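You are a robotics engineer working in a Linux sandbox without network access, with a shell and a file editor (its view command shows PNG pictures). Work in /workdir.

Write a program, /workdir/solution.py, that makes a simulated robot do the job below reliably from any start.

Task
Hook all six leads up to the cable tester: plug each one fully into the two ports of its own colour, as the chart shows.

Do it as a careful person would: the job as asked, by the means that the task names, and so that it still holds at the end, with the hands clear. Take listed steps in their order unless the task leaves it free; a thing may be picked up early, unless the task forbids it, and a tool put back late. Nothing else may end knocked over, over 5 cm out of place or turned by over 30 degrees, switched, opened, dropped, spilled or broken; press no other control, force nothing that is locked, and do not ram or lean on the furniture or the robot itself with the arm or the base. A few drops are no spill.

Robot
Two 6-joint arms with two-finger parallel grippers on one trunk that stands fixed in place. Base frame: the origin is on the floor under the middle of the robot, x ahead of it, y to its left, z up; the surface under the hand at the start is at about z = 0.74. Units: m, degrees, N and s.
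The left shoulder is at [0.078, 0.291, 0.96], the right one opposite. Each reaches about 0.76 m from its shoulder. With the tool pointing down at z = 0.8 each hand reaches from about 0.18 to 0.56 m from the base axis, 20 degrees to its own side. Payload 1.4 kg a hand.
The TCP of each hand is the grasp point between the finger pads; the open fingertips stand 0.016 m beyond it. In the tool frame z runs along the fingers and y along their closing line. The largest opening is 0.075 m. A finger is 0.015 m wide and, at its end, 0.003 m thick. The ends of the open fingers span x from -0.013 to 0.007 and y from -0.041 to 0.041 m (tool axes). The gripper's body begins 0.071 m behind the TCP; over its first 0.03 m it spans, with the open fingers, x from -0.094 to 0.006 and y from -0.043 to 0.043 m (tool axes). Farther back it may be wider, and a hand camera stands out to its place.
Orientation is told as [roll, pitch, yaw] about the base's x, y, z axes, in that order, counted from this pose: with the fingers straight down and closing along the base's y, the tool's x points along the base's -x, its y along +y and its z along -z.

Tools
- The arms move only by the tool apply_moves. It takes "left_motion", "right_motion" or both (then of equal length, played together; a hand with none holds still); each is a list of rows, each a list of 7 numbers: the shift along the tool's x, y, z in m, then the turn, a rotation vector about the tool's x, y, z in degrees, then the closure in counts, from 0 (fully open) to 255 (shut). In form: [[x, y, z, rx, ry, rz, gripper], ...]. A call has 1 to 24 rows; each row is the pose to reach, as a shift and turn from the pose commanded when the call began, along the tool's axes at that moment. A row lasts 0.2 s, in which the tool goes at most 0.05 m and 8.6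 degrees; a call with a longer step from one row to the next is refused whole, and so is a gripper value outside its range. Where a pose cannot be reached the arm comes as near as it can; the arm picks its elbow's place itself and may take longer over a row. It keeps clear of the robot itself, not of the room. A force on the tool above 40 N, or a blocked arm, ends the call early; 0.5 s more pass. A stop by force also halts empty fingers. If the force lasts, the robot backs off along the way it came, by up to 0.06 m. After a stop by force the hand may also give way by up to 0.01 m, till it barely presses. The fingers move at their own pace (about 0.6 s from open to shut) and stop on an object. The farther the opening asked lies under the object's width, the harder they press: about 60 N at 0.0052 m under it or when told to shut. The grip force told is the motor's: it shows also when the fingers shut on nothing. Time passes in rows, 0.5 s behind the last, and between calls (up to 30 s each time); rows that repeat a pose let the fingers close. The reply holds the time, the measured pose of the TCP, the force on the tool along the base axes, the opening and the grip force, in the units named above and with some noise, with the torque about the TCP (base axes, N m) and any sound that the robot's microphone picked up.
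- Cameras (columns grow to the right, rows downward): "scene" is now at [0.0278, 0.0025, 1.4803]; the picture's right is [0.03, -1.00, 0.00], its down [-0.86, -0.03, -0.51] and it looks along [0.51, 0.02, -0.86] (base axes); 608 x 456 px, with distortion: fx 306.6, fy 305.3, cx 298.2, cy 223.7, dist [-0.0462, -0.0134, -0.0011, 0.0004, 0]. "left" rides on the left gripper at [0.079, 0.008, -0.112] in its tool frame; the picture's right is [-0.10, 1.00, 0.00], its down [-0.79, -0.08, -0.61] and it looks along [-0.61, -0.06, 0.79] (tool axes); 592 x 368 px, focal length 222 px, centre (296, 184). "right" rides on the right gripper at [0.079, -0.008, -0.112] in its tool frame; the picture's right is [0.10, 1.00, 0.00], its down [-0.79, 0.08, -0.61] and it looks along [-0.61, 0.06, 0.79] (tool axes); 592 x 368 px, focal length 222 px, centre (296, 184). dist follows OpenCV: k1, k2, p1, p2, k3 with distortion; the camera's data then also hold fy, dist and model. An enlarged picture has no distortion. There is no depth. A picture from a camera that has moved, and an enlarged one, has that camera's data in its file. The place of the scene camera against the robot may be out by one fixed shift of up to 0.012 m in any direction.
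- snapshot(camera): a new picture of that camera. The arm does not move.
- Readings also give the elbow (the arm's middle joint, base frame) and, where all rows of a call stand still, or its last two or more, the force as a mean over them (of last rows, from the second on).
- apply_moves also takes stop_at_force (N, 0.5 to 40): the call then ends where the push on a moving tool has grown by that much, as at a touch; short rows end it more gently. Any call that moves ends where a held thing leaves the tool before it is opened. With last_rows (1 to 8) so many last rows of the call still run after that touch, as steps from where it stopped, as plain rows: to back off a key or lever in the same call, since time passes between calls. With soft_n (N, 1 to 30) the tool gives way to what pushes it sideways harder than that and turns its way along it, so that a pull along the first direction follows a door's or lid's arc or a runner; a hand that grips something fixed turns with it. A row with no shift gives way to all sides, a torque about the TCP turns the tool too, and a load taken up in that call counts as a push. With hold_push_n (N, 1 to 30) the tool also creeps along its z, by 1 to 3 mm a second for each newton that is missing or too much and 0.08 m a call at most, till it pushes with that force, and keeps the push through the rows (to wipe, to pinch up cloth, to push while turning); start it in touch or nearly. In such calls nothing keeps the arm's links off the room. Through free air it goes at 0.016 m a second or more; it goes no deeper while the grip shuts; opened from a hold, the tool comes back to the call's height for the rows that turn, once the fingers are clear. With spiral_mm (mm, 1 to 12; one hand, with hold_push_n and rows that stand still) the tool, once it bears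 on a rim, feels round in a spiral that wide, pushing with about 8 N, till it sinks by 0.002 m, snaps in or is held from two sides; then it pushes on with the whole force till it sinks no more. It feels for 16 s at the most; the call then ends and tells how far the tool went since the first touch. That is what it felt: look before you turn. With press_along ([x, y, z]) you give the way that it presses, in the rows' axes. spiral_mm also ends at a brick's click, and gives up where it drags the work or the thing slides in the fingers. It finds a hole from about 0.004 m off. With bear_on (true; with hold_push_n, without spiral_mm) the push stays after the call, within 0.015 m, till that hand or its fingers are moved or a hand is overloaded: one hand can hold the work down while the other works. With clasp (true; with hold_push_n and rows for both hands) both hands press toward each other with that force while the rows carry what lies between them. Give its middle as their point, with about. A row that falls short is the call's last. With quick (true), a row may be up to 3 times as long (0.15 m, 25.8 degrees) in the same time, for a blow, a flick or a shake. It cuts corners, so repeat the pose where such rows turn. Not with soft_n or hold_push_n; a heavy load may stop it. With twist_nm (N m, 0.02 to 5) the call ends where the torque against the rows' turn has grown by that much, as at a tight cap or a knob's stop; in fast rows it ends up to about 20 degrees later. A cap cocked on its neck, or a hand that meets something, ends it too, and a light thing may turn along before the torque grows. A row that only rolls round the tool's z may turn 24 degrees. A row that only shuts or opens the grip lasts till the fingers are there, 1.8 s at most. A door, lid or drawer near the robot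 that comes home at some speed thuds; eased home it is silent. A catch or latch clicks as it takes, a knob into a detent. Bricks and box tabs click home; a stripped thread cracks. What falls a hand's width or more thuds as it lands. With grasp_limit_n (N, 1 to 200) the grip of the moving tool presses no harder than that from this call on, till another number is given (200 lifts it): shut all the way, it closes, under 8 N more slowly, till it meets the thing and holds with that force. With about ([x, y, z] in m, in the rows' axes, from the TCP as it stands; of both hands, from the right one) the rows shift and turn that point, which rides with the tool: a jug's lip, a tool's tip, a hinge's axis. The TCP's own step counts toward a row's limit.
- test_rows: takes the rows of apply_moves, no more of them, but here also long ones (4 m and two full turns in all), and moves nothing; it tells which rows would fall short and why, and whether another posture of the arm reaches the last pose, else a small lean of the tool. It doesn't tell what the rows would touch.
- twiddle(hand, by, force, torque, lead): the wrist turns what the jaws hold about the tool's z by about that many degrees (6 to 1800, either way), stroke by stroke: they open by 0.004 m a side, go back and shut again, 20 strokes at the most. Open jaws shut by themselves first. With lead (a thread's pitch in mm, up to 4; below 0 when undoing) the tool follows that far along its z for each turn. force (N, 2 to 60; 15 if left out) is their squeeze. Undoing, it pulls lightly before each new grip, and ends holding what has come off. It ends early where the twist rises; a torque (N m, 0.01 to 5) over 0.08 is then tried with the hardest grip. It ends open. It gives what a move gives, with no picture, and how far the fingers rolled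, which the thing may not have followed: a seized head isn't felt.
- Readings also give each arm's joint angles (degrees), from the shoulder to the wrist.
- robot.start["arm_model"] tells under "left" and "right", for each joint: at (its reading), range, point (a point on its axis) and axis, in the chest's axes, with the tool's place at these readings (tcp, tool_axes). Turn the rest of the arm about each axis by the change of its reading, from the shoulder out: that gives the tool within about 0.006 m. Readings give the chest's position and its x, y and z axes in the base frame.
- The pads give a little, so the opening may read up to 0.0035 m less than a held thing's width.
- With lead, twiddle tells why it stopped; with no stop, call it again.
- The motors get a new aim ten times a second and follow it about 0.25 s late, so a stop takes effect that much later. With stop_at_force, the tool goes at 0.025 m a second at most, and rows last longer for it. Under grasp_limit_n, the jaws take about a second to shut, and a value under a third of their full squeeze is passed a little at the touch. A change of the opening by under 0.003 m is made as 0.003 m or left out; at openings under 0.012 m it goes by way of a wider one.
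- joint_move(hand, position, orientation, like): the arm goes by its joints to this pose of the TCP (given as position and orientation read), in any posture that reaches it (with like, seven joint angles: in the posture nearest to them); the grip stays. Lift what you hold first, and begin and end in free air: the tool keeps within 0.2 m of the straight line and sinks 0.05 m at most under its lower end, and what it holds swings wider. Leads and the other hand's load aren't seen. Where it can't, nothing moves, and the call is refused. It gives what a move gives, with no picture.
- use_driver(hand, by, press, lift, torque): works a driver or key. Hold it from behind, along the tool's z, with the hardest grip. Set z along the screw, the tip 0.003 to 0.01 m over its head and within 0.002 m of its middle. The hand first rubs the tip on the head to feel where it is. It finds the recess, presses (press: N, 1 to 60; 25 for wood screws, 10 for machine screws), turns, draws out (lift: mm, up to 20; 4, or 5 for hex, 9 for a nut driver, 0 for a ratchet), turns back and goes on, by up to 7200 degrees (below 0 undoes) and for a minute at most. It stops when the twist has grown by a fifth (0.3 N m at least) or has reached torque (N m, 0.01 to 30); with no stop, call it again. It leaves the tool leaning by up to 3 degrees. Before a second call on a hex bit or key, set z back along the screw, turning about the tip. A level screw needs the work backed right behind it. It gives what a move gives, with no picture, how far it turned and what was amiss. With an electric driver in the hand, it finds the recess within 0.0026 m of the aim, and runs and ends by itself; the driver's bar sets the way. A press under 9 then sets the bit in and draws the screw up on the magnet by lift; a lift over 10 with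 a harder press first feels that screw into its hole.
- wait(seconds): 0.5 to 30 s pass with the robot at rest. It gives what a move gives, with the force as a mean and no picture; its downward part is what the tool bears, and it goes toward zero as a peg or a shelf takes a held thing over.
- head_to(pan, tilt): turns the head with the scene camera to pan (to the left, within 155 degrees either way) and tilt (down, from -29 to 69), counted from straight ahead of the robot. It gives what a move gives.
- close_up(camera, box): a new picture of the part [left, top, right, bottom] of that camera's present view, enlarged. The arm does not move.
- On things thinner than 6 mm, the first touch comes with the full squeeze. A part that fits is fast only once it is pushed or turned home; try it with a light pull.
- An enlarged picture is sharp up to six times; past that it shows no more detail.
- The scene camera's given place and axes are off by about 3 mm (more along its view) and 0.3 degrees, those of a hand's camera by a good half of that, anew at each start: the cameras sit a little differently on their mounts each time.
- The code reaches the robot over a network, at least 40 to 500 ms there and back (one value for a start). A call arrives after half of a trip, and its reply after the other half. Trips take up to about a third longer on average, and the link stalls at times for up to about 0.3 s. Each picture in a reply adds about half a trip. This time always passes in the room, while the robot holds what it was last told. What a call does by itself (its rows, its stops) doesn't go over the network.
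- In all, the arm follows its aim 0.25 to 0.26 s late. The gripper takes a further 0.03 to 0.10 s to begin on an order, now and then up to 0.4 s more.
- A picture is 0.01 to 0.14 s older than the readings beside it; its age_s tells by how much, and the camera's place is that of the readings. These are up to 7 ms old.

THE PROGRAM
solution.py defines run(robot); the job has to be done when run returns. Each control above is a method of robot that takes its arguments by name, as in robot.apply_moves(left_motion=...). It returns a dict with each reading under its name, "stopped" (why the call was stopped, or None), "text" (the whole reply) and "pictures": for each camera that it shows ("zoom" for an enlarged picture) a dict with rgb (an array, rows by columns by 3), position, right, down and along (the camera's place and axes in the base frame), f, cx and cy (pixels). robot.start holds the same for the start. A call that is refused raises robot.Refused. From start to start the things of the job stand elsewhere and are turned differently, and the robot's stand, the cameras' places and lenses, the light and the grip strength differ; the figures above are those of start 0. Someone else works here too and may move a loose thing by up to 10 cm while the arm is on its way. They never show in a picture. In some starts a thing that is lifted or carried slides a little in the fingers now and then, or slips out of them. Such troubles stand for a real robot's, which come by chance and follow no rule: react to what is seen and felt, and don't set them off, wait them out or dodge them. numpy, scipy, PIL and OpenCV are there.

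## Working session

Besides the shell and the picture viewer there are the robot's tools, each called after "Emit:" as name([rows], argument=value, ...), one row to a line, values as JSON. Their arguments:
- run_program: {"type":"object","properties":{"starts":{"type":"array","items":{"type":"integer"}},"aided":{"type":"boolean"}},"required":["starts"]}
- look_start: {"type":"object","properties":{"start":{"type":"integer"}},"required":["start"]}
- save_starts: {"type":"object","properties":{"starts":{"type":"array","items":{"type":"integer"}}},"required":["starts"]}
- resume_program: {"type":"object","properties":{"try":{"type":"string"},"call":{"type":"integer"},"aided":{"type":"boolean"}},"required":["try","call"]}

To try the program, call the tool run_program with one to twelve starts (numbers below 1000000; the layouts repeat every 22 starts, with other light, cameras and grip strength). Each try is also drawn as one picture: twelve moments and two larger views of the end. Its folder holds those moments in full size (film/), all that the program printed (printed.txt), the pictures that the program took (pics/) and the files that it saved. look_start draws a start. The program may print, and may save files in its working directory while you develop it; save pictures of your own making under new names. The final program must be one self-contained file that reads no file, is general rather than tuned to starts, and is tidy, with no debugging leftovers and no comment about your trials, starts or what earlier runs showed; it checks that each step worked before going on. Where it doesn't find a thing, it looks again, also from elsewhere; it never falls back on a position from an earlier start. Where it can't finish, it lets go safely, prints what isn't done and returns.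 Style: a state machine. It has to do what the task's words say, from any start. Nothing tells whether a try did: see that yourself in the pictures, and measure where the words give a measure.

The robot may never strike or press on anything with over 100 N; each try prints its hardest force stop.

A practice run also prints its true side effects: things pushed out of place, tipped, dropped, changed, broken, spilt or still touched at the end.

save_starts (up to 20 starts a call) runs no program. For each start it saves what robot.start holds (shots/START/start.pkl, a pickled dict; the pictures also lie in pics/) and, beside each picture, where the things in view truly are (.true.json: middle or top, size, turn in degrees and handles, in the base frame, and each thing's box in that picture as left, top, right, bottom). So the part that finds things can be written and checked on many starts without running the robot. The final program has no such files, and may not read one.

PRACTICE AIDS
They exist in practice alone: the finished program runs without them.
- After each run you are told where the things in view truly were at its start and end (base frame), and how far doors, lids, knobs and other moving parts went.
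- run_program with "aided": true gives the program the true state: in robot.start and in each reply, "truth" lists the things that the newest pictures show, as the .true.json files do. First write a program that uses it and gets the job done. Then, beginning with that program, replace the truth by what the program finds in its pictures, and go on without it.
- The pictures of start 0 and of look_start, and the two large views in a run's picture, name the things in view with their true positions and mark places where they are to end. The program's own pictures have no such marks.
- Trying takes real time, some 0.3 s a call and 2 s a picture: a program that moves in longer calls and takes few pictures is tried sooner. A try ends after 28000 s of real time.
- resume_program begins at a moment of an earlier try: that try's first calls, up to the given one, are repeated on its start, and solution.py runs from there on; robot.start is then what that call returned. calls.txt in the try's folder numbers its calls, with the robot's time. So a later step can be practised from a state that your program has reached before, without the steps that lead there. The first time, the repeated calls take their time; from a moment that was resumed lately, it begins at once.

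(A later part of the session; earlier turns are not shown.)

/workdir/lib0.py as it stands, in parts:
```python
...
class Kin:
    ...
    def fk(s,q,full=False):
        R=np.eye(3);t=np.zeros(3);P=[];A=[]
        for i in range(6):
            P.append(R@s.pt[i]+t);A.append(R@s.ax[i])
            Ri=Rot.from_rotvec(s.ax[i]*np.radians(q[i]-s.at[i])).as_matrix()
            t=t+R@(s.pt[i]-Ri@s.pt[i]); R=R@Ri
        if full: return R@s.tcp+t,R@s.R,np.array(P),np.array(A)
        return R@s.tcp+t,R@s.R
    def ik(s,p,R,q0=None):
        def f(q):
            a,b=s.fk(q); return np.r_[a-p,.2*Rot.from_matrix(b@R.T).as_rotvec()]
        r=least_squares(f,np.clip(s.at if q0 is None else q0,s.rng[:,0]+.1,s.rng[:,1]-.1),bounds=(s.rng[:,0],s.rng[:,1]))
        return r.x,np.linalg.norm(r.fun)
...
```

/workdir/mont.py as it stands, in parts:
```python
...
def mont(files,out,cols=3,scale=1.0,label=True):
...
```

View /workdir/v/a.png

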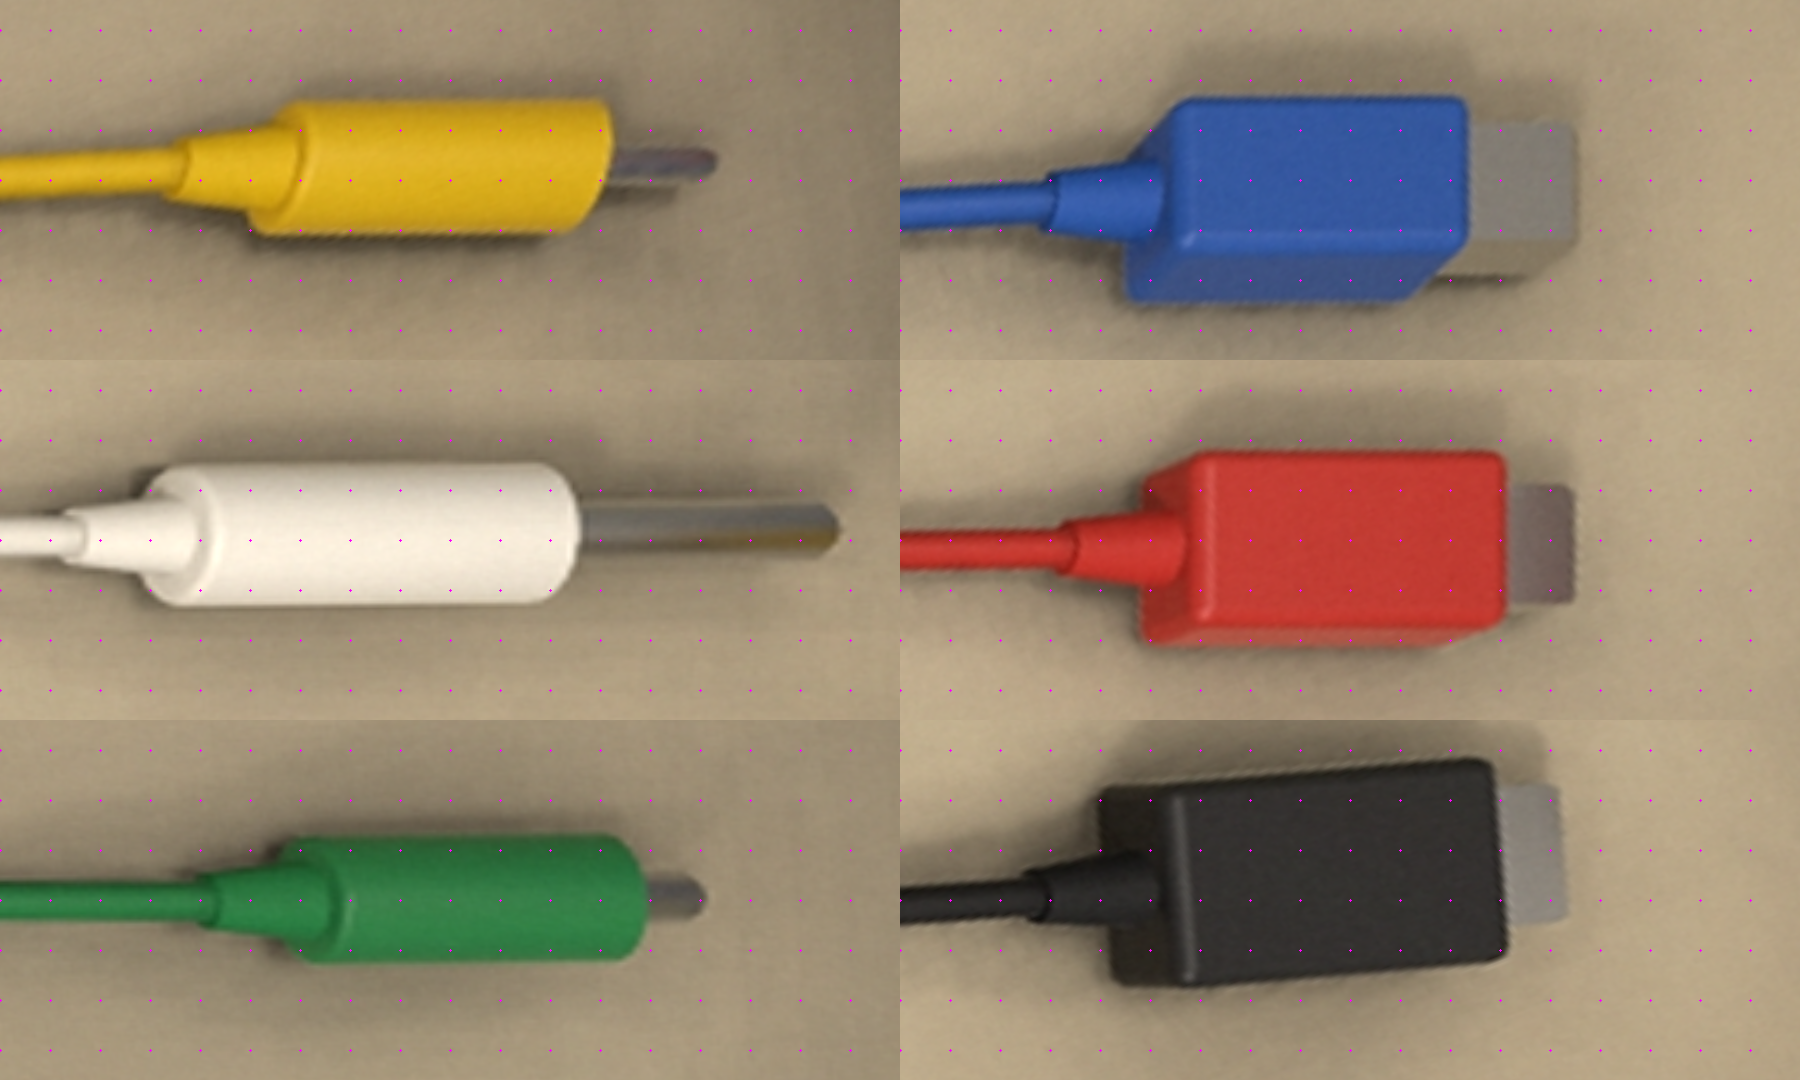

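```bash
cd /workdir && mkdir -p src && cat > src/10_base.py <<'EOF'
import cv2
import numpy as np
from scipy.spatial.transform import Rotation

MM = 0.001
UP = np.array([0.0, 0.0, 1.0])


# --------------------------------------------------------------------------
# Poses (4 x 4 matrices)
# --------------------------------------------------------------------------

def rot(vector):
    """Rotation matrix of a rotation vector in radians."""
    return cv2.Rodrigues(np.asarray(vector, float))[0]


def rotvec(matrix):
    return Rotation.from_matrix(matrix[:3, :3]).as_rotvec()


def euler(roll=0.0, pitch=0.0, yaw=0.0):
    return Rotation.from_euler("xyz", [roll, pitch, yaw], degrees=True).as_matrix()


def angles(matrix):
    """Roll, pitch and yaw in degrees."""
    m = matrix
    return np.degrees([np.arctan2(m[2, 1], m[2, 2]), -np.arcsin(np.clip(m[2, 0], -1, 1)),
                       np.arctan2(m[1, 0], m[0, 0])])


def pose(position=(0, 0, 0), rotation=None):
    out = np.eye(4)
    out[:3, 3] = position
    if rotation is not None:
        out[:3, :3] = rotation
    return out


def inv(frame):
    return pose(-frame[:3, :3].T @ frame[:3, 3], frame[:3, :3].T)


def apply(frame, points):
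    return np.asarray(points, float) @ frame[:3, :3].T + frame[:3, 3]


def shifted(frame, shift):
    """The pose moved along the outer frame's axes."""
    return pose(shift) @ frame


def nudged(frame, delta):
    """The pose shifted and turned along its own axes."""
    return frame @ pose(delta[:3], rot(delta[3:]))


def offset(frame, other):
    """The nudge that takes one pose to the other."""
    between = inv(frame) @ other
    return np.r_[between[:3, 3], rotvec(between)]


def spread(mm, degrees):
    """Six standard deviations of a pose, in metres and radians."""
    return np.r_[np.broadcast_to(mm, 3) * MM, np.radians(np.broadcast_to(degrees, 3))]


def unit(vectors):
    vectors = np.asarray(vectors, float)
    return vectors / (np.linalg.norm(vectors, axis=-1, keepdims=True) + 1e-12)


def wrap(degrees):
    return (degrees + 180.0) % 360.0 - 180.0


EOF
cat > vis0.py <<'EOF'
exec(open('/workdir/src/10_base.py').read())
COLOURS=("red","blue","black","yellow","green","white")
PAINT={"red":(150,42,38),"blue":(42,70,130),"black":(42,40,40),"yellow":(160,130,35),"green":(42,115,60),"white":(165,160,158),"grey":(108,108,113),"plate":(138,138,143)}
PORTS={(c,b):np.array([0,yb+.1125-.045*i,.04]) for b,yb in (("SEND",.175),("RETURN",-.175)) for i,c in enumerate(COLOURS)}
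class View:
    def __init__(s,p):
        s.rgb=np.asarray(p['rgb']).astype(np.float32)
        s.f=np.array([p['f'],p.get('fy',p['f'])]); s.c=np.array([p['cx'],p['cy']])-.5; s.dist=p.get('dist')
        s.read=pose(p['position'],Rotation.from_matrix(np.array([p['right'],p['down'],p['along']]).T).as_matrix())
        s.h,s.w=s.rgb.shape[:2]
    def project(s,X):
        xy=X[...,:2]/np.maximum(X[...,2:],.005)
        if s.dist is not None:
            k1,k2,p1,p2,k3=s.dist; x,y=xy[...,0],xy[...,1]; r=np.minimum(x*x+y*y,2.2)
            g=1+r*(k1+r*(k2+r*k3))
            xy=np.stack([x*g+2*p1*x*y+p2*(r+2*x*x),y*g+p1*(r+2*y*y)+2*p2*x*y],-1)
        return xy*s.f+s.c
    def inside(s,uv,m=0): return (uv[...,0]>=m)&(uv[...,1]>=m)&(uv[...,0]<=s.w-1-m)&(uv[...,1]<=s.h-1-m)
def sample(img,uv):
    uv=np.clip(uv,-9,4000).astype(np.float32)
    return cv2.remap(img,uv[...,0],uv[...,1],cv2.INTER_LINEAR,borderMode=cv2.BORDER_REPLICATE)
def logc(c): return np.log(np.asarray(c,np.float32)+12)
def panel_edges():
    P,T,S,I=[],[],[],[]
    for k,((c,b),o) in enumerate(PORTS.items()):
        for j,(hy,z0,z1,a,bb,n) in enumerate(((19,-19,25,c,'grey',7),(12,-11,11,'plate',c,4))):
            cs=np.array([[0,-hy,z0],[0,hy,z0],[0,hy,z1],[0,-hy,z1]])*MM+o
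            for e in range(4):
                for t in (np.arange(n)+1)/(n+1):
                    P.append(cs[e]*(1-t)+cs[(e+1)%4]*t);T.append(unit(cs[(e+1)%4]-cs[e]));S.append(logc(PAINT[bb])-logc(PAINT[a]));I.append((k,j,e))
    return map(np.array,(P,T,S,I))
EP,ET,ES,EI=panel_edges()
def find_steps(v,uv,n,steps,reach):
    t=np.arange(-reach-3,reach+3.01,.5)
    prof=sample(v.rgb,uv[:,None]+t[None,:,None]*n[:,None])
    L=logc(prof); m=len(t)
    d=sum(L[:,6+k:m-6+k]-L[:,6-k:m-6-k] for k in (2,3,4,5))/4
    mag=np.linalg.norm(steps,axis=1)[:,None]
    al=np.einsum('nmc,nc->nm',d,steps)/mag
    off=np.sqrt(np.maximum((d*d).sum(-1)-al*al,0))
    sc=(np.minimum(al,2.6*mag-al)-off)/mag
    k=sc.argmax(1); i=np.arange(len(uv))
    win=prof[i[:,None],k[:,None]+np.arange(13)]
    a,b=win[:,:3].mean(1),win[:,-3:].mean(1)
    g=np.maximum(np.einsum('nmc,nc->nm',np.diff(win,axis=1),b-a),0)**2+1e-9
    pos=t[k+6]+(g*(np.arange(12)-5.5)*.5).sum(1)/g.sum(1)
    return pos,sc[i,k]
def hue_maps(v):
    c=cv2.GaussianBlur(v.rgb,(0,0),1); r,g,b=cv2.split(c); s=c.max(2)+15
    m={'red':(r-np.maximum(g,b))/s/.55,'blue':(b-np.maximum(r,g))/s/.33,'green':(g-np.maximum(r,b))/s/.33,'yellow':((np.minimum(r,g)-b)/s-.15)/.3}
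    return {k:np.clip(2*x-.6,0,1) for k,x in m.items()}
def coarse(v,cam,reach=34):
    M=hue_maps(v); best=(-1e9,)
    sh=np.stack(np.meshgrid(np.arange(-reach,reach+1,2.),np.arange(-reach,reach+1,2.)),-1).reshape(-1,1,2)
    on=np.array([[0,y,z] for y,z in ((-15.5,-15),(0,-15),(15.5,-15),(-15.5,0),(15.5,0),(-13,18),(0,18),(13,18))])*MM
    of=np.array([[0,y,z] for y,z in ((-23,3),(23,3),(0,-23),(0,29),(-8,7),(8,-7))])*MM
    for roll in np.arange(-8,8.1,2):
        c=cam@pose(rotation=euler(yaw=roll)); W=inv(c); sc=0
        for k,m in M.items():
            o=np.array([PORTS[k,b] for b in ('SEND','RETURN')])[:,None]
            for pts,w in ((on,1),(of,-.7)):
                uv=v.project(apply(W,(o+pts).reshape(-1,3)))[None]+sh
                sc=sc+w*(sample(m,uv)*v.inside(uv)).sum(1)
        i=sc.argmax()
        if sc[i]>best[0]: best=(sc[i],c,sh[i,0])
    sc,c,s=best
    return c,s,sc
def fit_panel(v,cam,shift=(0,0),reaches=(7,4,2.5,2),sig=spread(15,6)):
    prior=cam; shift=np.array(shift,float)
    for reach in reaches:
        W=inv(cam); X=apply(W,EP); uv=v.project(X); tg=unit(v.project(apply(W,EP+ET*MM))-uv)
        n=np.c_[-tg[:,1],tg[:,0]]*-1
        uv=uv+shift; shift=shift*0
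        ok=np.flatnonzero(v.inside(uv,5)&(X[:,2]>.03))
        pos,sc=find_steps(v,uv[ok],n[ok],ES[ok],reach)
        g=sc>.3; ok=ok[g]; n=n[ok]; tgt=uv[ok]+pos[g,None]*n
        w0=np.minimum(np.linalg.norm(ES[ok],axis=1)/.8,1)**2
        for it in range(6):
            f=lambda c:((v.project(apply(inv(c),EP[ok]))-tgt)*n).sum(1)
            r=f(cam); Jm=np.stack([(f(nudged(cam,e*1e-5))-r)/1e-5 for e in np.eye(6)],1)
            scale=max(.3,reach/2*.6**it)
            w=w0/(1+(r/scale)**2)**2/(.6**2)
            H=Jm.T@(Jm*w[:,None])
            cam=nudged(cam,np.linalg.solve(H+np.diag(sig**-2.),-Jm.T@(w*r)+offset(cam,prior)/sig**2))
    return cam,H,ok,r,tgt
EOF
cat > an2.py <<'EOF'
from vis0 import *
import pickle,mont,time
np.set_printoptions(precision=2,suppress=True,linewidth=200)
LOG=pickle.load(open('runs/004_start0/log.pkl','rb'))
B=inv(pose([.557,.05,.74]))
res=[];ims=[];allr=[]
for i,(n,k,r,x) in enumerate(LOG):
    if n=='snapshot':
        h=k['camera']; v=View(r['pictures'][h]); c0=B@v.read
        t=time.time()
        c,s,sc=coarse(v,c0)
        c,H,ok,rr,tgt=fit_panel(v,c,s)
        good=abs(rr)<.7
        sd=np.sqrt(np.diag(np.linalg.inv(H+np.eye(6))))
        T=pose([0,0,.137])
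        print(i,h[0],s,round(sc,1),good.sum(),len(ok),rr[good].std().round(2),((c@T)[:3,3]-(c0@T)[:3,3])*1000,np.degrees(rotvec(c@inv(c0))),sd[:3]*1000,np.degrees(sd[3:]))
        res.append((i,h,v.read,c,H))
        allr+= [(*EI[o],e*apply(inv(c),EP[o])[2]/222*1000) for o,e in zip(ok[good],rr[good])]
        im=cv2.resize(r['pictures'][h]['rgb'][:,:,::-1],None,fx=1.5,fy=1.5)
        for p,g in zip(tgt,good): cv2.circle(im,tuple(((p+.5)*1.5).astype(int)),1,(0,255,0) if g else (255,0,255),-1)
        ims.append(im[100:420])
pickle.dump(res,open('res4.pkl','wb'))
mont.mont(ims[:3]+ims[15:18]+ims[-4:],'v/a.png',2)
allr=np.array(allr)
for j in (0,1):
  for k in range(12): print(j,k,np.array([np.median(allr[(allr[:,0]==k)&(allr[:,1]==j)&(allr[:,2]==e),3]) for e in range(4)]))
EOF
python3 an2.py
```

```text
3 l [-6. -8.] 29.1 238 247 0.23 [0.02 0.59 7.5 ] [-0.73 -1.99  2.31] [0.8  3.48 0.95] [0.64 0.18 0.11]
5 l [ -4. -10.] 34.7 151 246 0.32 [15.04  2.54  3.81] [-1.62 -1.67 -1.62] [0.6  5.12 1.05] [1.18 0.17 0.33]
7 l [ -4. -10.] 30.2 235 243 0.21 [-1.93  0.32  7.02] [-1.25 -2.2   2.08] [0.36 1.39 0.57] [0.41 0.14 0.06]
9 l [-6. -6.] 41.0 367 415 0.25 [-0.34  0.29  7.11] [-0.86 -0.99  2.41] [0.89 2.81 0.48] [0.5  0.15 0.21]
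11 l [ -4. -10.] 42.2 350 390 0.27 [-2.17 -1.27  8.47] [-1.09 -0.74  1.95] [0.61 3.3  0.39] [0.68 0.13 0.31]
13 l [ -2. -10.] 30.8 244 249 0.23 [-1.3  -1.02  7.49] [-1.75 -2.03  1.94] [0.43 1.84 0.27] [0.55 0.12 0.06]
15 l [ 0. -6.] 35.3 297 309 0.22 [-0.04 -4.23  5.21] [-2.08 -2.2   1.97] [0.65 2.66 0.44] [0.49 0.11 0.1 ]
17 l [ 0. -8.] 23.9 213 217 0.22 [-0.96 -2.46  6.46] [-2.42 -2.32  1.83] [0.64 3.9  0.36] [0.84 0.13 0.27]
19 l [  0. -10.] 40.0 294 302 0.22 [-2.44 -3.87  6.85] [-2.16 -2.31  1.81] [0.23 1.32 0.13] [0.39 0.05 0.03]
21 l [ 0. -4.] 48.9 463 481 0.22 [-1.62 -5.11  4.17] [-2.38 -1.82  2.  ] [0.34 2.26 0.15] [0.42 0.05 0.03]
23 l [ 0. -8.] 40.6 348 357 0.21 [-1.81 -3.79  5.53] [-2.78 -2.23  1.88] [0.31 2.36 0.14] [0.52 0.05 0.08]
25 l [ 4. -8.] 37.7 370 386 0.21 [-3.49 -5.21  6.06] [-2.53 -1.96  1.8 ] [0.18 0.94 0.08] [0.28 0.03 0.02]
27 l [ 2. -4.] 36.6 430 445 0.21 [-3.02 -6.29  3.65] [-2.6  -1.28  1.97] [0.38 2.35 0.13] [0.44 0.05 0.02]
29 l [ 2. -4.] 30.4 311 317 0.21 [-2.37 -5.26  3.42] [-3.   -2.15  1.9 ] [0.31 2.31 0.16] [0.5  0.05 0.17]
31 l [ 2. -4.] 37.8 400 409 0.21 [-4.28 -5.32  4.74] [-2.71 -1.79  1.82] [0.16 0.91 0.07] [0.27 0.03 0.02]
33 l [ 6. -2.] 41.9 413 428 0.23 [-3.51 -7.89  2.09] [-2.88 -1.68  1.93] [0.49 2.56 0.18] [0.47 0.07 0.1 ]
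35 l [ 2. -8.] 21.3 211 221 0.27 [-6.55 -5.83  5.63] [-2.79 -0.78  1.87] [0.8  4.13 0.35] [0.85 0.17 0.41]
37 l [ 8. -6.] 30.2 329 340 0.2 [-5.31 -7.23  3.98] [-2.96 -1.61  1.62] [0.19 1.15 0.1 ] [0.34 0.04 0.03]
39 l [-2. -8.] 41.6 286 297 0.23 [-2.23 -2.37  5.94] [-2.07 -2.07  2.03] [0.24 1.62 0.13] [0.46 0.05 0.03]
41 l [ -2. -10.] 38.5 281 293 0.23 [-1.92 -1.84  5.95] [-2.11 -2.05  2.08] [0.23 1.56 0.12] [0.44 0.05 0.03]
43 l [ -2. -10.] 39.6 281 296 0.22 [-1.92 -1.87  6.31] [-2.13 -2.14  2.02] [0.24 1.57 0.12] [0.44 0.05 0.03]
45 l [ -2. -10.] 41.4 286 300 0.21 [-1.65 -2.25  6.37] [-2.19 -2.25  1.95] [0.24 1.54 0.12] [0.43 0.05 0.03]
47 l [ -2. -10.] 39.8 282 298 0.23 [-1.71 -1.99  6.62] [-2.17 -2.23  1.97] [0.24 1.6  0.12] [0.44 0.05 0.03]
49 l [ -2. -10.] 40.1 274 292 0.22 [-1.33 -2.17  6.43] [-2.2  -2.34  1.95] [0.24 1.55 0.12] [0.43 0.05 0.03]
51 l [ -2. -10.] 39.6 276 286 0.23 [-1.04 -2.52  6.64] [-2.16 -2.24  1.97] [0.25 1.62 0.15] [0.44 0.05 0.03]
53 l [ 0. -8.] 38.7 272 285 0.23 [-2.11 -3.34  6.06] [-2.1  -2.28  1.86] [0.26 1.74 0.15] [0.47 0.05 0.03]
55 l [  0. -10.] 39.6 270 285 0.22 [-2.1  -3.42  6.34] [-2.12 -2.2   1.87] [0.25 1.69 0.13] [0.46 0.05 0.03]
57 l [ 0. -8.] 40.1 267 281 0.22 [-2.29 -4.15  5.63] [-2.06 -2.23  1.76] [0.25 1.72 0.14] [0.47 0.05 0.03]
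59 l [ 0. -8.] 40.1 267 280 0.22 [-2.28 -3.99  5.51] [-2.08 -2.27  1.8 ] [0.25 1.66 0.13] [0.46 0.05 0.03]
61 l [ 0. -8.] 40.7 273 289 0.23 [-2.64 -4.05  5.68] [-2.05 -2.07  1.81] [0.26 1.71 0.12] [0.47 0.05 0.03]
63 l [ 0. -8.] 41.2 280 296 0.22 [-2.53 -3.86  5.59] [-2.1  -2.15  1.78] [0.23 1.54 0.12] [0.43 0.05 0.03]
65 l [-2. -8.] 42.4 290 307 0.22 [-2.26 -2.82  5.35] [-2.15 -2.2   1.9 ] [0.22 1.45 0.12] [0.41 0.04 0.03]
67 l [ 0. -8.] 42.8 292 309 0.23 [-2.91 -4.13  5.67] [-2.18 -2.07  1.85] [0.22 1.43 0.12] [0.41 0.04 0.03]
69 l [ 0. -8.] 43.4 304 317 0.22 [-3.01 -4.    5.54] [-2.11 -2.12  1.78] [0.22 1.37 0.14] [0.4  0.04 0.03]
71 l [ 0. -8.] 44.2 312 324 0.22 [-2.9  -3.84  5.71] [-2.15 -2.1   1.75] [0.21 1.33 0.16] [0.39 0.04 0.03]
73 l [ 2. -8.] 44.5 319 331 0.22 [-2.98 -4.07  5.84] [-2.15 -2.01  1.69] [0.19 1.28 0.17] [0.38 0.04 0.03]
75 l [ 0. -8.] 44.8 328 332 0.22 [-3.13 -3.79  5.91] [-2.15 -1.99  1.71] [0.19 1.18 0.19] [0.36 0.04 0.03]
77 l [  0. -10.] 43.6 321 332 0.21 [-2.78 -3.06  6.39] [-2.18 -1.92  1.82] [0.19 1.21 0.18] [0.36 0.04 0.03]
79 l [ -2. -10.] 43.4 316 332 0.21 [-2.   -2.    6.69] [-2.27 -1.97  1.91] [0.19 1.28 0.19] [0.38 0.04 0.03]
81 l [ -2. -10.] 44.0 318 333 0.21 [-2.08 -2.19  7.04] [-2.27 -2.19  1.82] [0.19 1.25 0.18] [0.37 0.04 0.03]
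83 l [ -2. -10.] 43.4 320 330 0.23 [-1.98 -1.87  7.05] [-2.21 -2.15  1.86] [0.2  1.32 0.16] [0.39 0.04 0.03]
85 l [ -2. -10.] 43.5 313 325 0.23 [-1.78 -1.99  7.1 ] [-2.22 -2.1   1.92] [0.22 1.4  0.15] [0.4  0.04 0.03]
87 l [ -2. -10.] 43.5 310 325 0.22 [-1.74 -1.97  7.07] [-2.22 -2.21  1.89] [0.21 1.4  0.15] [0.4  0.04 0.03]
89 l [ -2. -10.] 43.4 309 324 0.21 [-1.67 -1.99  7.15] [-2.22 -2.09  1.91] [0.21 1.35 0.14] [0.39 0.04 0.03]
91 l [ -2. -10.] 43.4 312 325 0.22 [-1.75 -2.    7.06] [-2.22 -2.21  1.9 ] [0.21 1.39 0.15] [0.4  0.04 0.03]
96 r [-2.  6.] 31.7 272 300 0.25 [ 3.16 -0.67 -4.45] [-0.19  1.72  0.7 ] [1.33 4.02 1.7 ] [0.73 0.27 0.27]
98 r [6. 0.] 16.0 112 128 0.23 [ 0.04 -2.91 -3.85] [-0.62  2.66  0.34] [1.76 4.04 2.73] [0.85 0.65 0.37]
100 r [2. 4.] 24.0 202 208 0.24 [ 1.52 -1.09 -6.04] [-0.45  1.99  0.54] [0.32 1.3  0.97] [0.39 0.18 0.07]
102 r [ 2. 10.] 36.0 335 371 0.25 [ 2.43 -4.04 -4.11] [-0.81  2.2   0.69] [0.92 2.9  1.05] [0.54 0.18 0.15]
104 r [6. 6.] 21.9 195 199 0.24 [ 1.96 -5.82 -5.47] [-1.11  2.11  0.62] [0.72 2.98 0.82] [0.66 0.19 0.16]
106 r [ 2. 10.] 28.3 223 234 0.24 [ 1.87 -3.64 -6.21] [-0.96  2.08  0.57] [0.36 1.38 0.56] [0.42 0.14 0.07]
108 r [4. 8.] 41.1 347 380 0.26 [ 4.25 -6.49 -4.09] [-1.47  2.46  0.77] [0.85 2.82 0.41] [0.52 0.15 0.19]
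110 r [8. 8.] 31.3 294 311 0.26 [ 2.85 -7.8  -5.83] [-1.57  1.99  0.57] [0.52 2.56 0.62] [0.58 0.12 0.07]
112 r [6. 8.] 29.2 238 245 0.25 [ 2.8  -5.75 -6.69] [-1.43  1.67  0.81] [0.35 1.7  0.17] [0.53 0.1  0.06]
114 r [8. 8.] 29.7 336 355 0.26 [ 3.31 -8.35 -5.47] [-1.99  2.06  0.83] [0.47 2.49 0.39] [0.48 0.08 0.05]
116 r [6. 8.] 32.7 346 359 0.25 [ 3.28 -7.57 -6.37] [-2.03  1.84  0.86] [0.37 2.33 0.32] [0.53 0.07 0.03]
118 r [10.  8.] 36.8 310 322 0.27 [ 3.59 -7.7  -7.2 ] [-1.88  1.77  0.69] [0.24 1.15 0.09] [0.36 0.05 0.03]
120 r [14.  4.] 22.0 311 335 0.26 [ 3.89 -8.62 -4.63] [-2.25  1.84  0.79] [0.6 2.6 0.3] [0.48 0.11 0.15]
122 r [4. 6.] 23.7 292 310 0.26 [ 3.59 -8.67 -6.12] [-2.32  1.69  0.79] [0.38 2.42 0.29] [0.54 0.06 0.15]
124 r [8. 8.] 33.1 362 373 0.25 [  4.91 -10.01  -7.88] [-2.24  1.82  0.54] [0.21 0.95 0.06] [0.3  0.05 0.02]
126 r [ 8. 12.] 23.8 203 213 0.24 [ 2.66 -7.07 -7.53] [-1.55  1.98  0.62] [0.44 2.27 0.27] [0.66 0.12 0.06]
0 0 [ 0.14  0.04  0.11 -0.07]
0 1 [ 0.05 -0.09  0.05  0.02]
0 2 [ 0.15 -0.13  0.12  0.06]
0 3 [ 0.07 -0.    0.06 -0.06]
0 4 [ 0.15  0.04  0.12 -0.02]
0 5 [-0.21 -0.17 -0.22 -0.19]
0 6 [ 0.22 -0.01  0.13  0.05]
0 7 [ 0.06 -0.04  0.04 -0.04]
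0 8 [ 0.24 -0.01  0.14  0.09]
0 9 [ 0.12  0.06  0.09 -0.02]
0 10 [ 0.12  0.03  0.09 -0.01]
0 11 [-0.28 -0.26 -0.3  -0.18]
1 0 [-0.21 -0.17 -0.47 -0.09]
1 1 [-0.11 -0.06 -0.4  -0.12]
1 2 [-0.23 -0.09 -0.46 -0.17]
1 3 [-0.26 -0.24 -0.51 -0.21]
1 4 [-0.14 -0.16 -0.42 -0.1 ]
1 5 [ 0.13  0.11 -0.15 -0.01]
1 6 [-0.23 -0.32 -0.47 -0.08]
1 7 [-0.13  0.01 -0.42 -0.09]
1 8 [-0.34 -0.1  -0.52 -0.28]
1 9 [-0.3  -0.27 -0.66 -0.2 ]
1 10 [-0.15 -0.2  -0.54 -0.18]
1 11 [ 0.16  0.13 -0.18  0.05]
```

View /workdir/v/a.png

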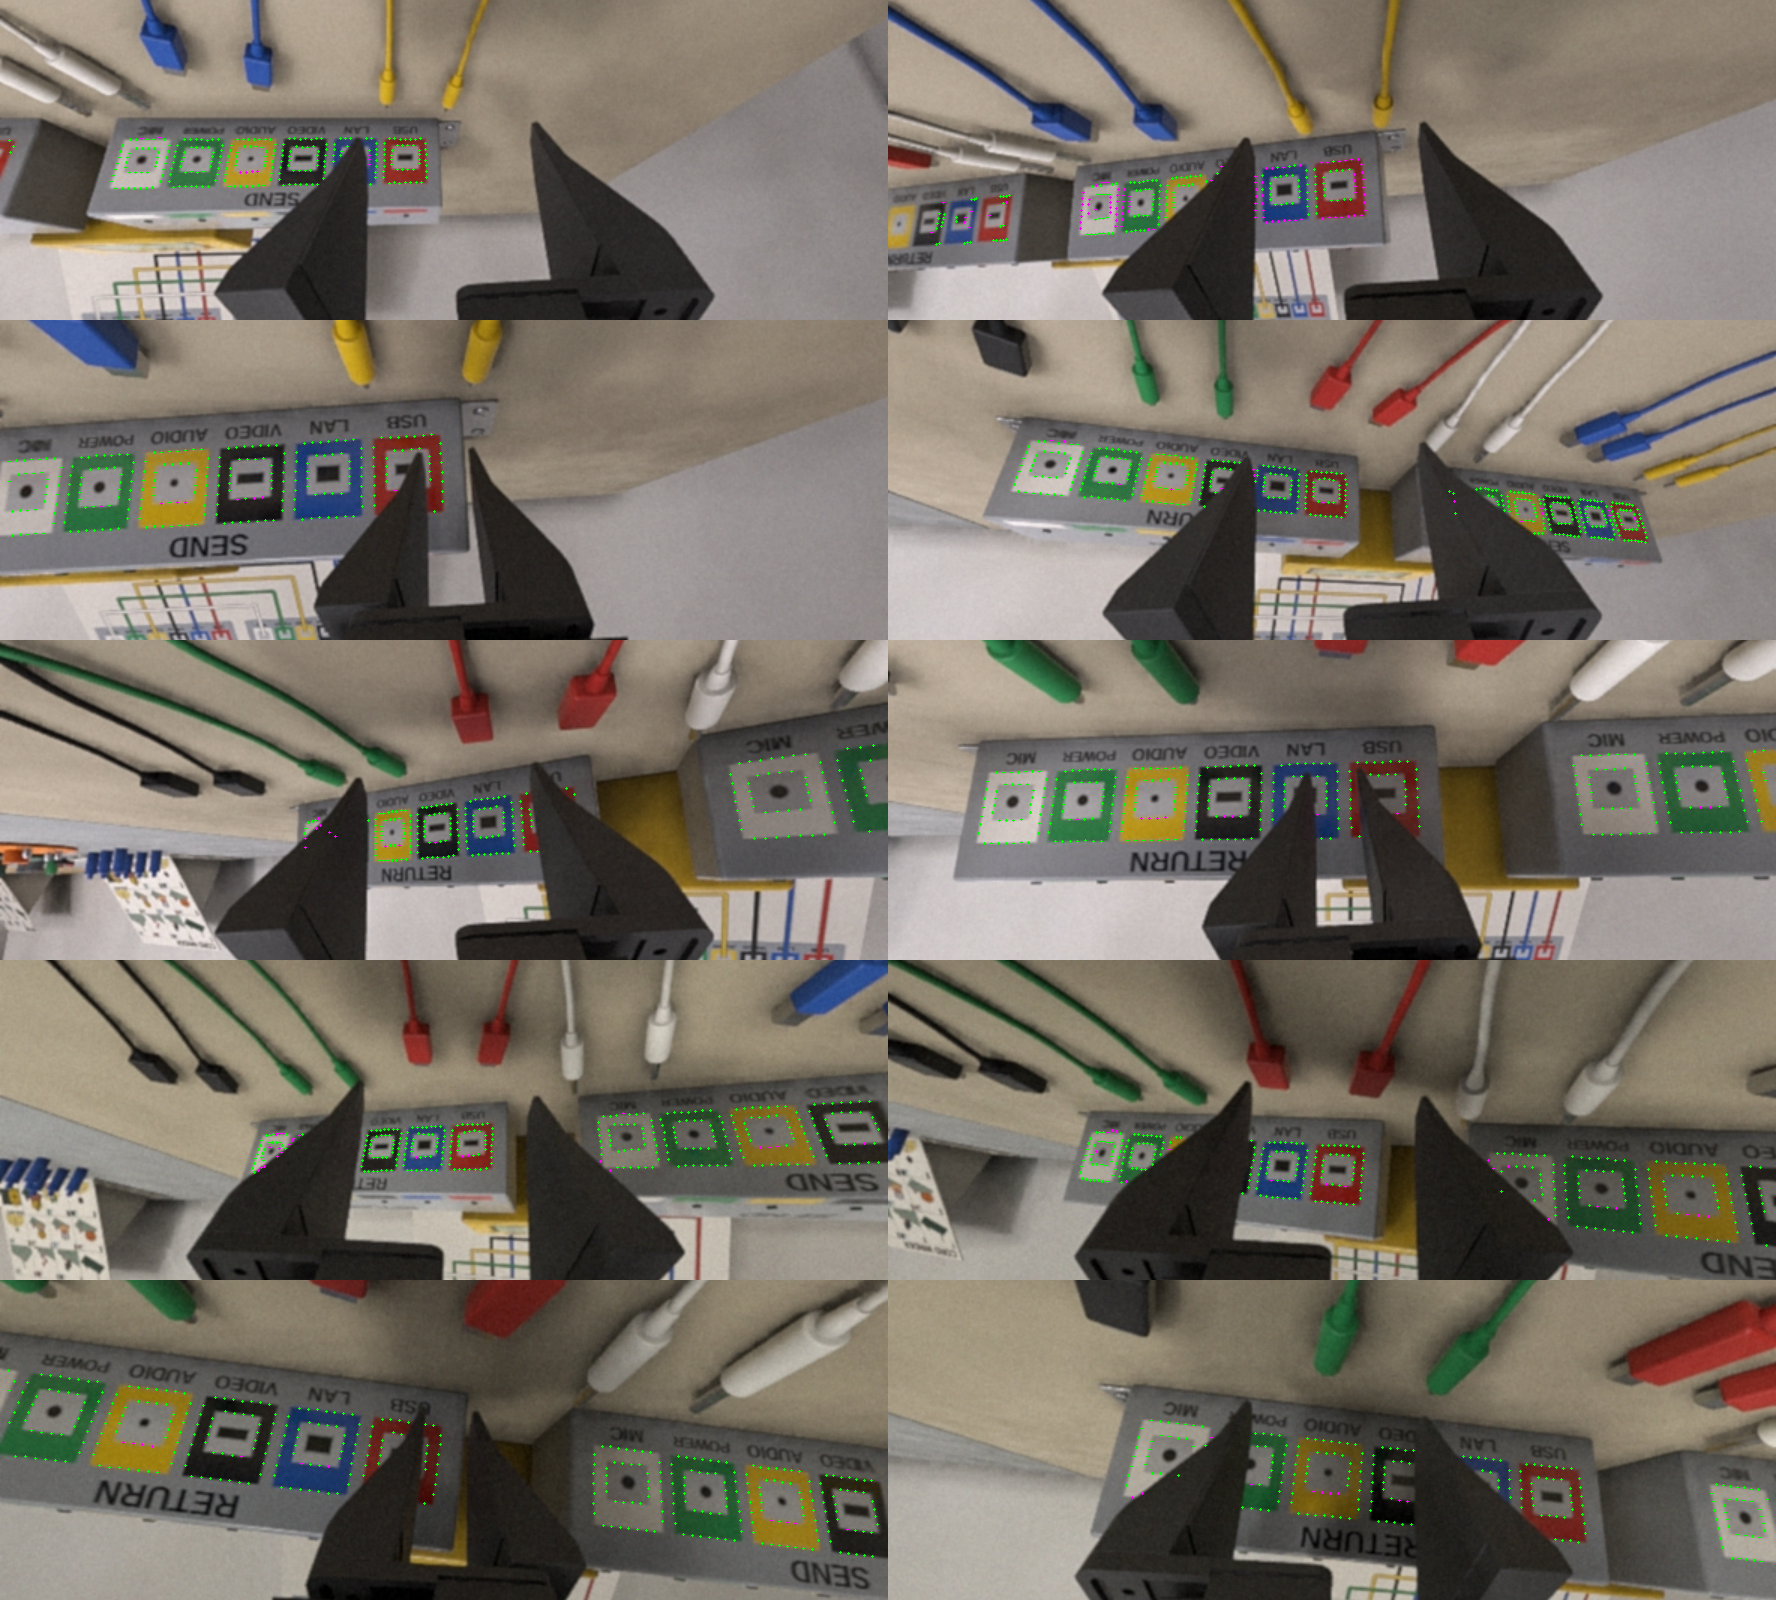

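```bash
cd /workdir && cat > an3.py <<'EOF'
from vis0 import *
from lib0 import Kin,rpy2R,J,least_squares
import pickle,mont,time
np.set_printoptions(precision=2,suppress=True,linewidth=200)
def mount(st,h):
    m=st['arm_model'][h]
    C=pose(st['chest position'],Rotation.from_matrix(np.array(st['chest axes']).T).as_matrix())
    T=C@pose(m['tcp'],Rotation.from_matrix(np.array(m['tool_axes']).T).as_matrix())
    return inv(T)@View(st['pictures'][h]).read
ims=[]
for s in range(11):
    st=pickle.load(open(f'shots/{s}/start.pkl','rb'))
    print(s,*[(mount(st,h)[:3,3]*1000,angles(mount(st,h)),st['pictures'][h]['f'],st['pictures'][h]['cx'],st['pictures'][h].get('dist')) for h in ('left','right')])
    if s<6: ims+= [st['pictures'][h]['rgb'][120:,:,::-1] for h in ('left','right')]
mont.mont(ims[::2]+ims[1::2],'v/a.png',3)
LOG=pickle.load(open('runs/004_start0/log.pkl','rb')); st=LOG[0][2]
res=[r for r in pickle.load(open('res4.pkl','rb')) if r[0]!=5]
K={h:Kin(st,h) for h in ('left','right')}; M={h:mount(st,h) for h in K}
D=[]
for i,h,read,c,H in res:
    T=read@inv(M[h]); q,e=K[h].ik(T[:3,3],T[:3,:3],np.array(LOG[i-1][2][h+'_joint angles'])[J])
    D.append((h,q,c,np.linalg.cholesky(H).T))
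def pred(x,h,q):
    o=x[4:16] if h=='left' else x[16:28]
    p,R=K[h].fk(q+o[:6])
    return inv(pose(np.array([.557,.05,.74])+x[:3]*MM,euler(yaw=x[3])))@nudged(pose(p,R)@M[h],np.r_[o[6:9]*MM,np.radians(o[9:])])
sig=np.r_[10,10,2,1,[2]*6,[1.5]*3,[.2]*3,[2]*6,[1.5]*3,[.2]*3]
T=pose([0,0,.145])
def f(x): return np.r_[np.concatenate([offset(c@T,pred(x,h,q)@T)/spread(.7,.3) for h,q,c,L in D]),x/sig]
r=least_squares(f,np.zeros(28),loss='soft_l1'); x=r.x; print(x[:4],x[4:16],x[16:])
for (h,q,c,L),rr in zip(D,res):
    c0=pred(x,h,q)
    print(rr[0],h[0],q,((c@T)[:3,3]-(c0@T)[:3,3])*1000,np.degrees(rotvec(c@inv(c0))))
EOF
python3 an3.py
```

```text
0 (array([  79.74,    7.06, -112.17]), array([-37.76,   0.  ,  95.59]), 222.5, 296.0, None) (array([  79.05,   -7.82, -112.51]), array([-37.75,  -0.01,  84.39]), 222.5, 296.0, None)
1 (array([  79.81,    7.05, -112.08]), array([-37.71,  -0.02,  95.56]), 222.5, 296.0, None) (array([  79.03,   -7.92, -112.74]), array([-37.7 ,   0.01,  84.37]), 222.5, 296.0, None)
2 (array([  79.98,    7.3 , -112.42]), array([-37.72,   0.04,  95.59]), 222.5, 296.0, None) (array([  79.01,   -7.88, -112.75]), array([-37.71,   0.03,  84.42]), 222.5, 296.0, None)
3 (array([  79.93,    7.22, -112.17]), array([-37.81,  -0.04,  95.57]), 222.5, 296.0, None) (array([  78.9 ,   -7.77, -112.53]), array([-37.8 ,  -0.03,  84.38]), 222.5, 296.0, None)
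4 (array([  79.52,    7.07, -112.18]), array([-37.75,   0.02,  95.58]), 222.5, 296.0, None) (array([  78.99,   -8.06, -113.05]), array([-37.74,   0.03,  84.41]), 222.5, 296.0, None)
5 (array([  79.91,    7.15, -112.26]), array([-37.78,  -0.01,  95.58]), 222.5, 296.0, None) (array([  79.1 ,   -8.16, -113.02]), array([-37.76,   0.01,  84.41]), 222.5, 296.0, None)
6 (array([  79.72,    7.08, -112.4 ]), array([-37.66,  -0.03,  95.58]), 222.5, 296.0, None) (array([  78.78,   -7.87, -112.87]), array([-37.65,  -0.01,  84.4 ]), 222.5, 296.0, None)
7 (array([  79.82,    7.21, -112.49]), array([-37.76,   0.03,  95.56]), 222.5, 296.0, None) (array([  78.86,   -7.83, -113.01]), array([-37.77,   0.03,  84.39]), 222.5, 296.0, None)
8 (array([  79.55,    7.06, -112.34]), array([-37.7 ,   0.02,  95.56]), 222.5, 296.0, None) (array([  78.63,   -7.87, -112.67]), array([-37.72,   0.03,  84.38]), 222.5, 296.0, None)
9 (array([  79.65,    7.26, -112.26]), array([-37.7 ,  -0.01,  95.54]), 222.5, 296.0, None) (array([  78.84,   -7.69, -112.75]), array([-37.71,  -0.  ,  84.35]), 222.5, 296.0, None)
10 (array([  79.88,    7.03, -112.12]), array([-37.75,  -0.06,  95.65]), 222.5, 296.0, None) (array([  78.96,   -7.82, -112.66]), array([-37.74,  -0.07,  84.45]), 222.5, 296.0, None)
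[  0.63 -19.74  -5.21  -1.96] [ 2.23  0.75  0.13 -3.    0.14  2.64  0.11  1.15  0.   -0.01  0.05  0.01] [-2.14  0.78  0.59  0.99 -0.24 -1.04 -3.36 -1.51  0.36 -0.17 -0.13 -0.03]
3 l [-10.39   8.67 131.96   8.54  88.09  -3.66] [-0.43 -0.72  1.39] [0.12 0.25 0.23]
7 l [ -9.05  31.92 117.76  -9.93  83.75  -7.63] [-0.4   0.05  0.52] [ 0.05 -0.12  0.24]
9 l [  0.39   9.01 131.36  11.02  79.58 -19.25] [0.11 0.87 1.29] [0.28 0.68 0.31]
11 l [ -1.77  21.93 135.5  -13.64  74.24 -19.82] [ 0.03 -0.97  1.49] [0.27 0.72 0.06]
13 l [  3.03  31.01 119.46 -11.09  91.63   1.62] [0.48 0.29 0.78] [-0.01  0.09  0.09]
15 l [ 20.71  13.23 125.83  15.31 106.83  31.75] [ 0.17 -0.73 -0.12] [-0.14  0.14 -0.13]
17 l [ 21.84  25.48 128.23  -4.8  115.19  34.67] [0.71 0.82 0.32] [-0.16  0.26 -0.05]
19 l [ 14.81  33.13 115.64  -7.62  99.89  12.14] [-0.25 -1.04  0.55] [-0.01 -0.21 -0.05]
21 l [ 31.85  18.65 118.25  18.1  107.02  32.51] [-0.08  0.23 -0.67] [-0.04  0.12 -0.1 ]
23 l [ 32.18  30.   120.29  -1.11 115.75  35.65] [ 1.07  0.95 -0.13] [-0.1  -0.07  0.01]
25 l [ 25.51  37.51 106.64  -1.31 106.48  20.84] [-0.58 -0.97  0.32] [ 0.01  0.01 -0.05]
27 l [ 41.36  28.23 104.22  24.71 109.57  39.04] [-0.2   0.42 -0.33] [ 0.02  0.39 -0.14]
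29 l [ 42.48  41.15  98.3   20.91 124.65  57.18] [ 1.11  0.8  -0.02] [-0.11  0.09  0.04]
31 l [ 34.47  44.42  93.34   7.87 111.98  28.32] [-0.57  0.09 -0.1 ] [ 0.11  0.04 -0.04]
33 l [ 49.    41.9   79.79  44.06 116.43  61.05] [-0.06 -0.19 -0.06] [-0.09  0.1  -0.16]
35 l [ 43.77  40.75 102.12  -0.71 102.69  15.5 ] [-0.89  0.14  0.03] [ 0.16  0.14 -0.  ]
37 l [ 41.12  53.1   76.11  17.73 114.33  32.89] [-0.76 -1.01 -0.11] [ 0.07 -0.   -0.23]
39 l [ 14.97  31.63 118.43  -8.19  99.91  12.21] [-0.11  0.47 -0.43] [0.06 0.03 0.15]
41 l [ 15.14  31.61 118.79  -8.26  99.9   12.18] [ 0.2   1.01 -0.4 ] [0.01 0.05 0.19]
43 l [ 15.2   31.68 118.76  -8.28  99.93  12.22] [ 0.22  0.98 -0.03] [-0.01 -0.05  0.14]
45 l [ 15.6   31.74 118.63  -8.2  100.3   12.24] [0.51 0.65 0.06] [-0.04 -0.15  0.07]
47 l [ 15.76  32.1  118.67  -8.03 100.44  12.29] [0.44 0.94 0.39] [-0.04 -0.13  0.07]
49 l [ 15.89  32.2  118.8   -7.89 100.83  12.57] [0.8  0.76 0.26] [-0.07 -0.22  0.04]
51 l [ 16.04  32.53 119.11  -7.65 101.12  12.97] [1.05 0.43 0.57] [-0.05 -0.1   0.05]
53 l [ 15.91  32.56 118.93  -7.43 101.11  13.  ] [-0.05 -0.42  0.02] [-0.   -0.14 -0.07]
55 l [ 15.9   32.58 118.5   -7.41 101.11  12.97] [-0.02 -0.5   0.25] [-0.01 -0.07 -0.05]
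57 l [ 15.72  32.47 118.72  -7.44 101.06  12.98] [-0.23 -1.26 -0.46] [ 0.05 -0.09 -0.16]
59 l [ 15.59  32.22 118.71  -7.51 100.89  12.95] [-0.22 -1.11 -0.62] [ 0.03 -0.14 -0.12]
61 l [ 15.46  32.25 118.3   -7.49 100.67  12.94] [-0.57 -1.18 -0.52] [ 0.06  0.05 -0.1 ]
63 l [ 15.33  32.03 118.35  -8.06 100.23  12.59] [-0.4  -1.01 -0.71] [ 0.03 -0.05 -0.11]
65 l [ 15.23  31.83 117.92  -8.09  99.79  12.3 ] [-0.09  0.04 -1.02] [-0.   -0.12  0.02]
67 l [ 15.04  31.89 117.67  -8.17  99.72  12.09] [-0.74 -1.3  -0.73] [-0.03  0.01 -0.02]
69 l [ 14.84  31.72 117.47  -8.53  99.26  11.45] [-0.78 -1.2  -0.95] [ 0.06 -0.06 -0.07]
71 l [ 14.61  31.46 117.53  -9.57  98.83  10.97] [-0.58 -1.06 -0.95] [ 0.05 -0.06 -0.07]
73 l [ 14.52  31.41 117.08  -9.66  98.63  10.89] [-0.62 -1.31 -0.9 ] [ 0.07  0.02 -0.11]
75 l [ 14.22  31.13 117.07 -10.    98.03  10.54] [-0.73 -1.06 -0.92] [ 0.08  0.02 -0.08]
77 l [ 14.33  31.15 117.37 -10.15  98.04  10.52] [-0.38 -0.32 -0.44] [0.04 0.08 0.02]
79 l [ 14.54  31.13 117.56 -10.15  98.17  10.54] [ 0.41  0.78 -0.12] [-0.05  0.04  0.11]
81 l [ 14.7   31.22 117.65 -10.09  98.44  10.6 ] [0.33 0.6  0.3 ] [-0.05 -0.18  0.02]
83 l [ 15.04  31.27 118.04 -10.06  98.96  10.96] [0.41 0.96 0.35] [ 0.01 -0.12  0.05]
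85 l [ 15.18  31.29 118.23  -9.32  99.38  11.27] [0.52 0.87 0.51] [-0.02 -0.05  0.08]
87 l [ 15.23  31.31 118.24  -9.31  99.45  11.33] [0.57 0.89 0.5 ] [-0.02 -0.15  0.06]
89 l [ 15.23  31.31 118.24  -9.31  99.45  11.33] [0.63 0.87 0.57] [-0.03 -0.04  0.06]
91 l [ 15.23  31.31 118.24  -9.31  99.45  11.33] [0.56 0.86 0.5 ] [-0.02 -0.16  0.07]
96 r [ -2.41   8.05 132.25  10.44  80.52 -17.41] [ 0.01  0.54 -0.17] [-0.   -0.28 -0.04]
98 r [  5.32  22.54 134.92 -13.22 107.5   22.29] [ 0.68 -0.15  0.97] [ 0.09  0.18 -0.33]
100 r [ -0.06  31.05 119.14 -10.86  90.48   0.4 ] [0.08 1.13 0.57] [ 0.06 -0.19 -0.13]
102 r [ 13.37  10.33 130.09   9.15  90.6    1.18] [-0.67 -0.1   0.42] [ 0.05  0.16 -0.06]
104 r [ 17.87  23.85 131.98 -10.04 110.42  26.91] [ 1.51 -0.67 -0.6 ] [ 0.13 -0.22 -0.04]
106 r [ 12.01  31.97 117.39  -9.64  98.12   9.82] [0.03 0.64 0.49] [ 0.05 -0.1  -0.1 ]
108 r [ 26.07  15.03 123.87  11.07  94.44   7.37] [-0.13 -0.7   0.7 ] [-0.13  0.59  0.02]
110 r [ 27.18  26.96 127.47 -10.86 105.23  19.19] [ 0.15 -1.08 -0.4 ] [ 0.01  0.01 -0.1 ]
112 r [ 23.07  35.96 110.01  -4.52 104.92  18.45] [0.18 0.39 0.28] [ 0.03 -0.4   0.16]
114 r [ 39.85  27.32 105.91  26.26 111.71  45.34] [-0.33 -0.32 -0.7 ] [-0.07  0.19  0.12]
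116 r [ 38.84  34.46 112.28   2.06 115.28  35.74] [-0.33  0.92 -0.56] [-0.01  0.    0.21]
118 r [ 32.43  42.25  97.38   4.22 110.78  26.63] [-0.08 -0.23  0.15] [-0.07 -0.16  0.05]
120 r [ 48.5   41.94  79.63  47.37 117.72  68.74] [-0.2  -0.09  0.4 ] [-0.04  0.04  0.12]
122 r [ 47.92  48.93  83.72  29.58 125.43  61.1 ] [-0.3   0.73 -0.43] [-0.01 -0.13  0.19]
124 r [ 40.41  52.07  78.31  17.62 115.37  33.66] [ 0.12 -1.56 -0.27] [-0.17  0.05 -0.1 ]
126 r [ 23.48  35.05 112.03  -3.63 105.14  18.79] [ 0.22 -0.86 -1.08] [-0.1  -0.1  -0.05]
```

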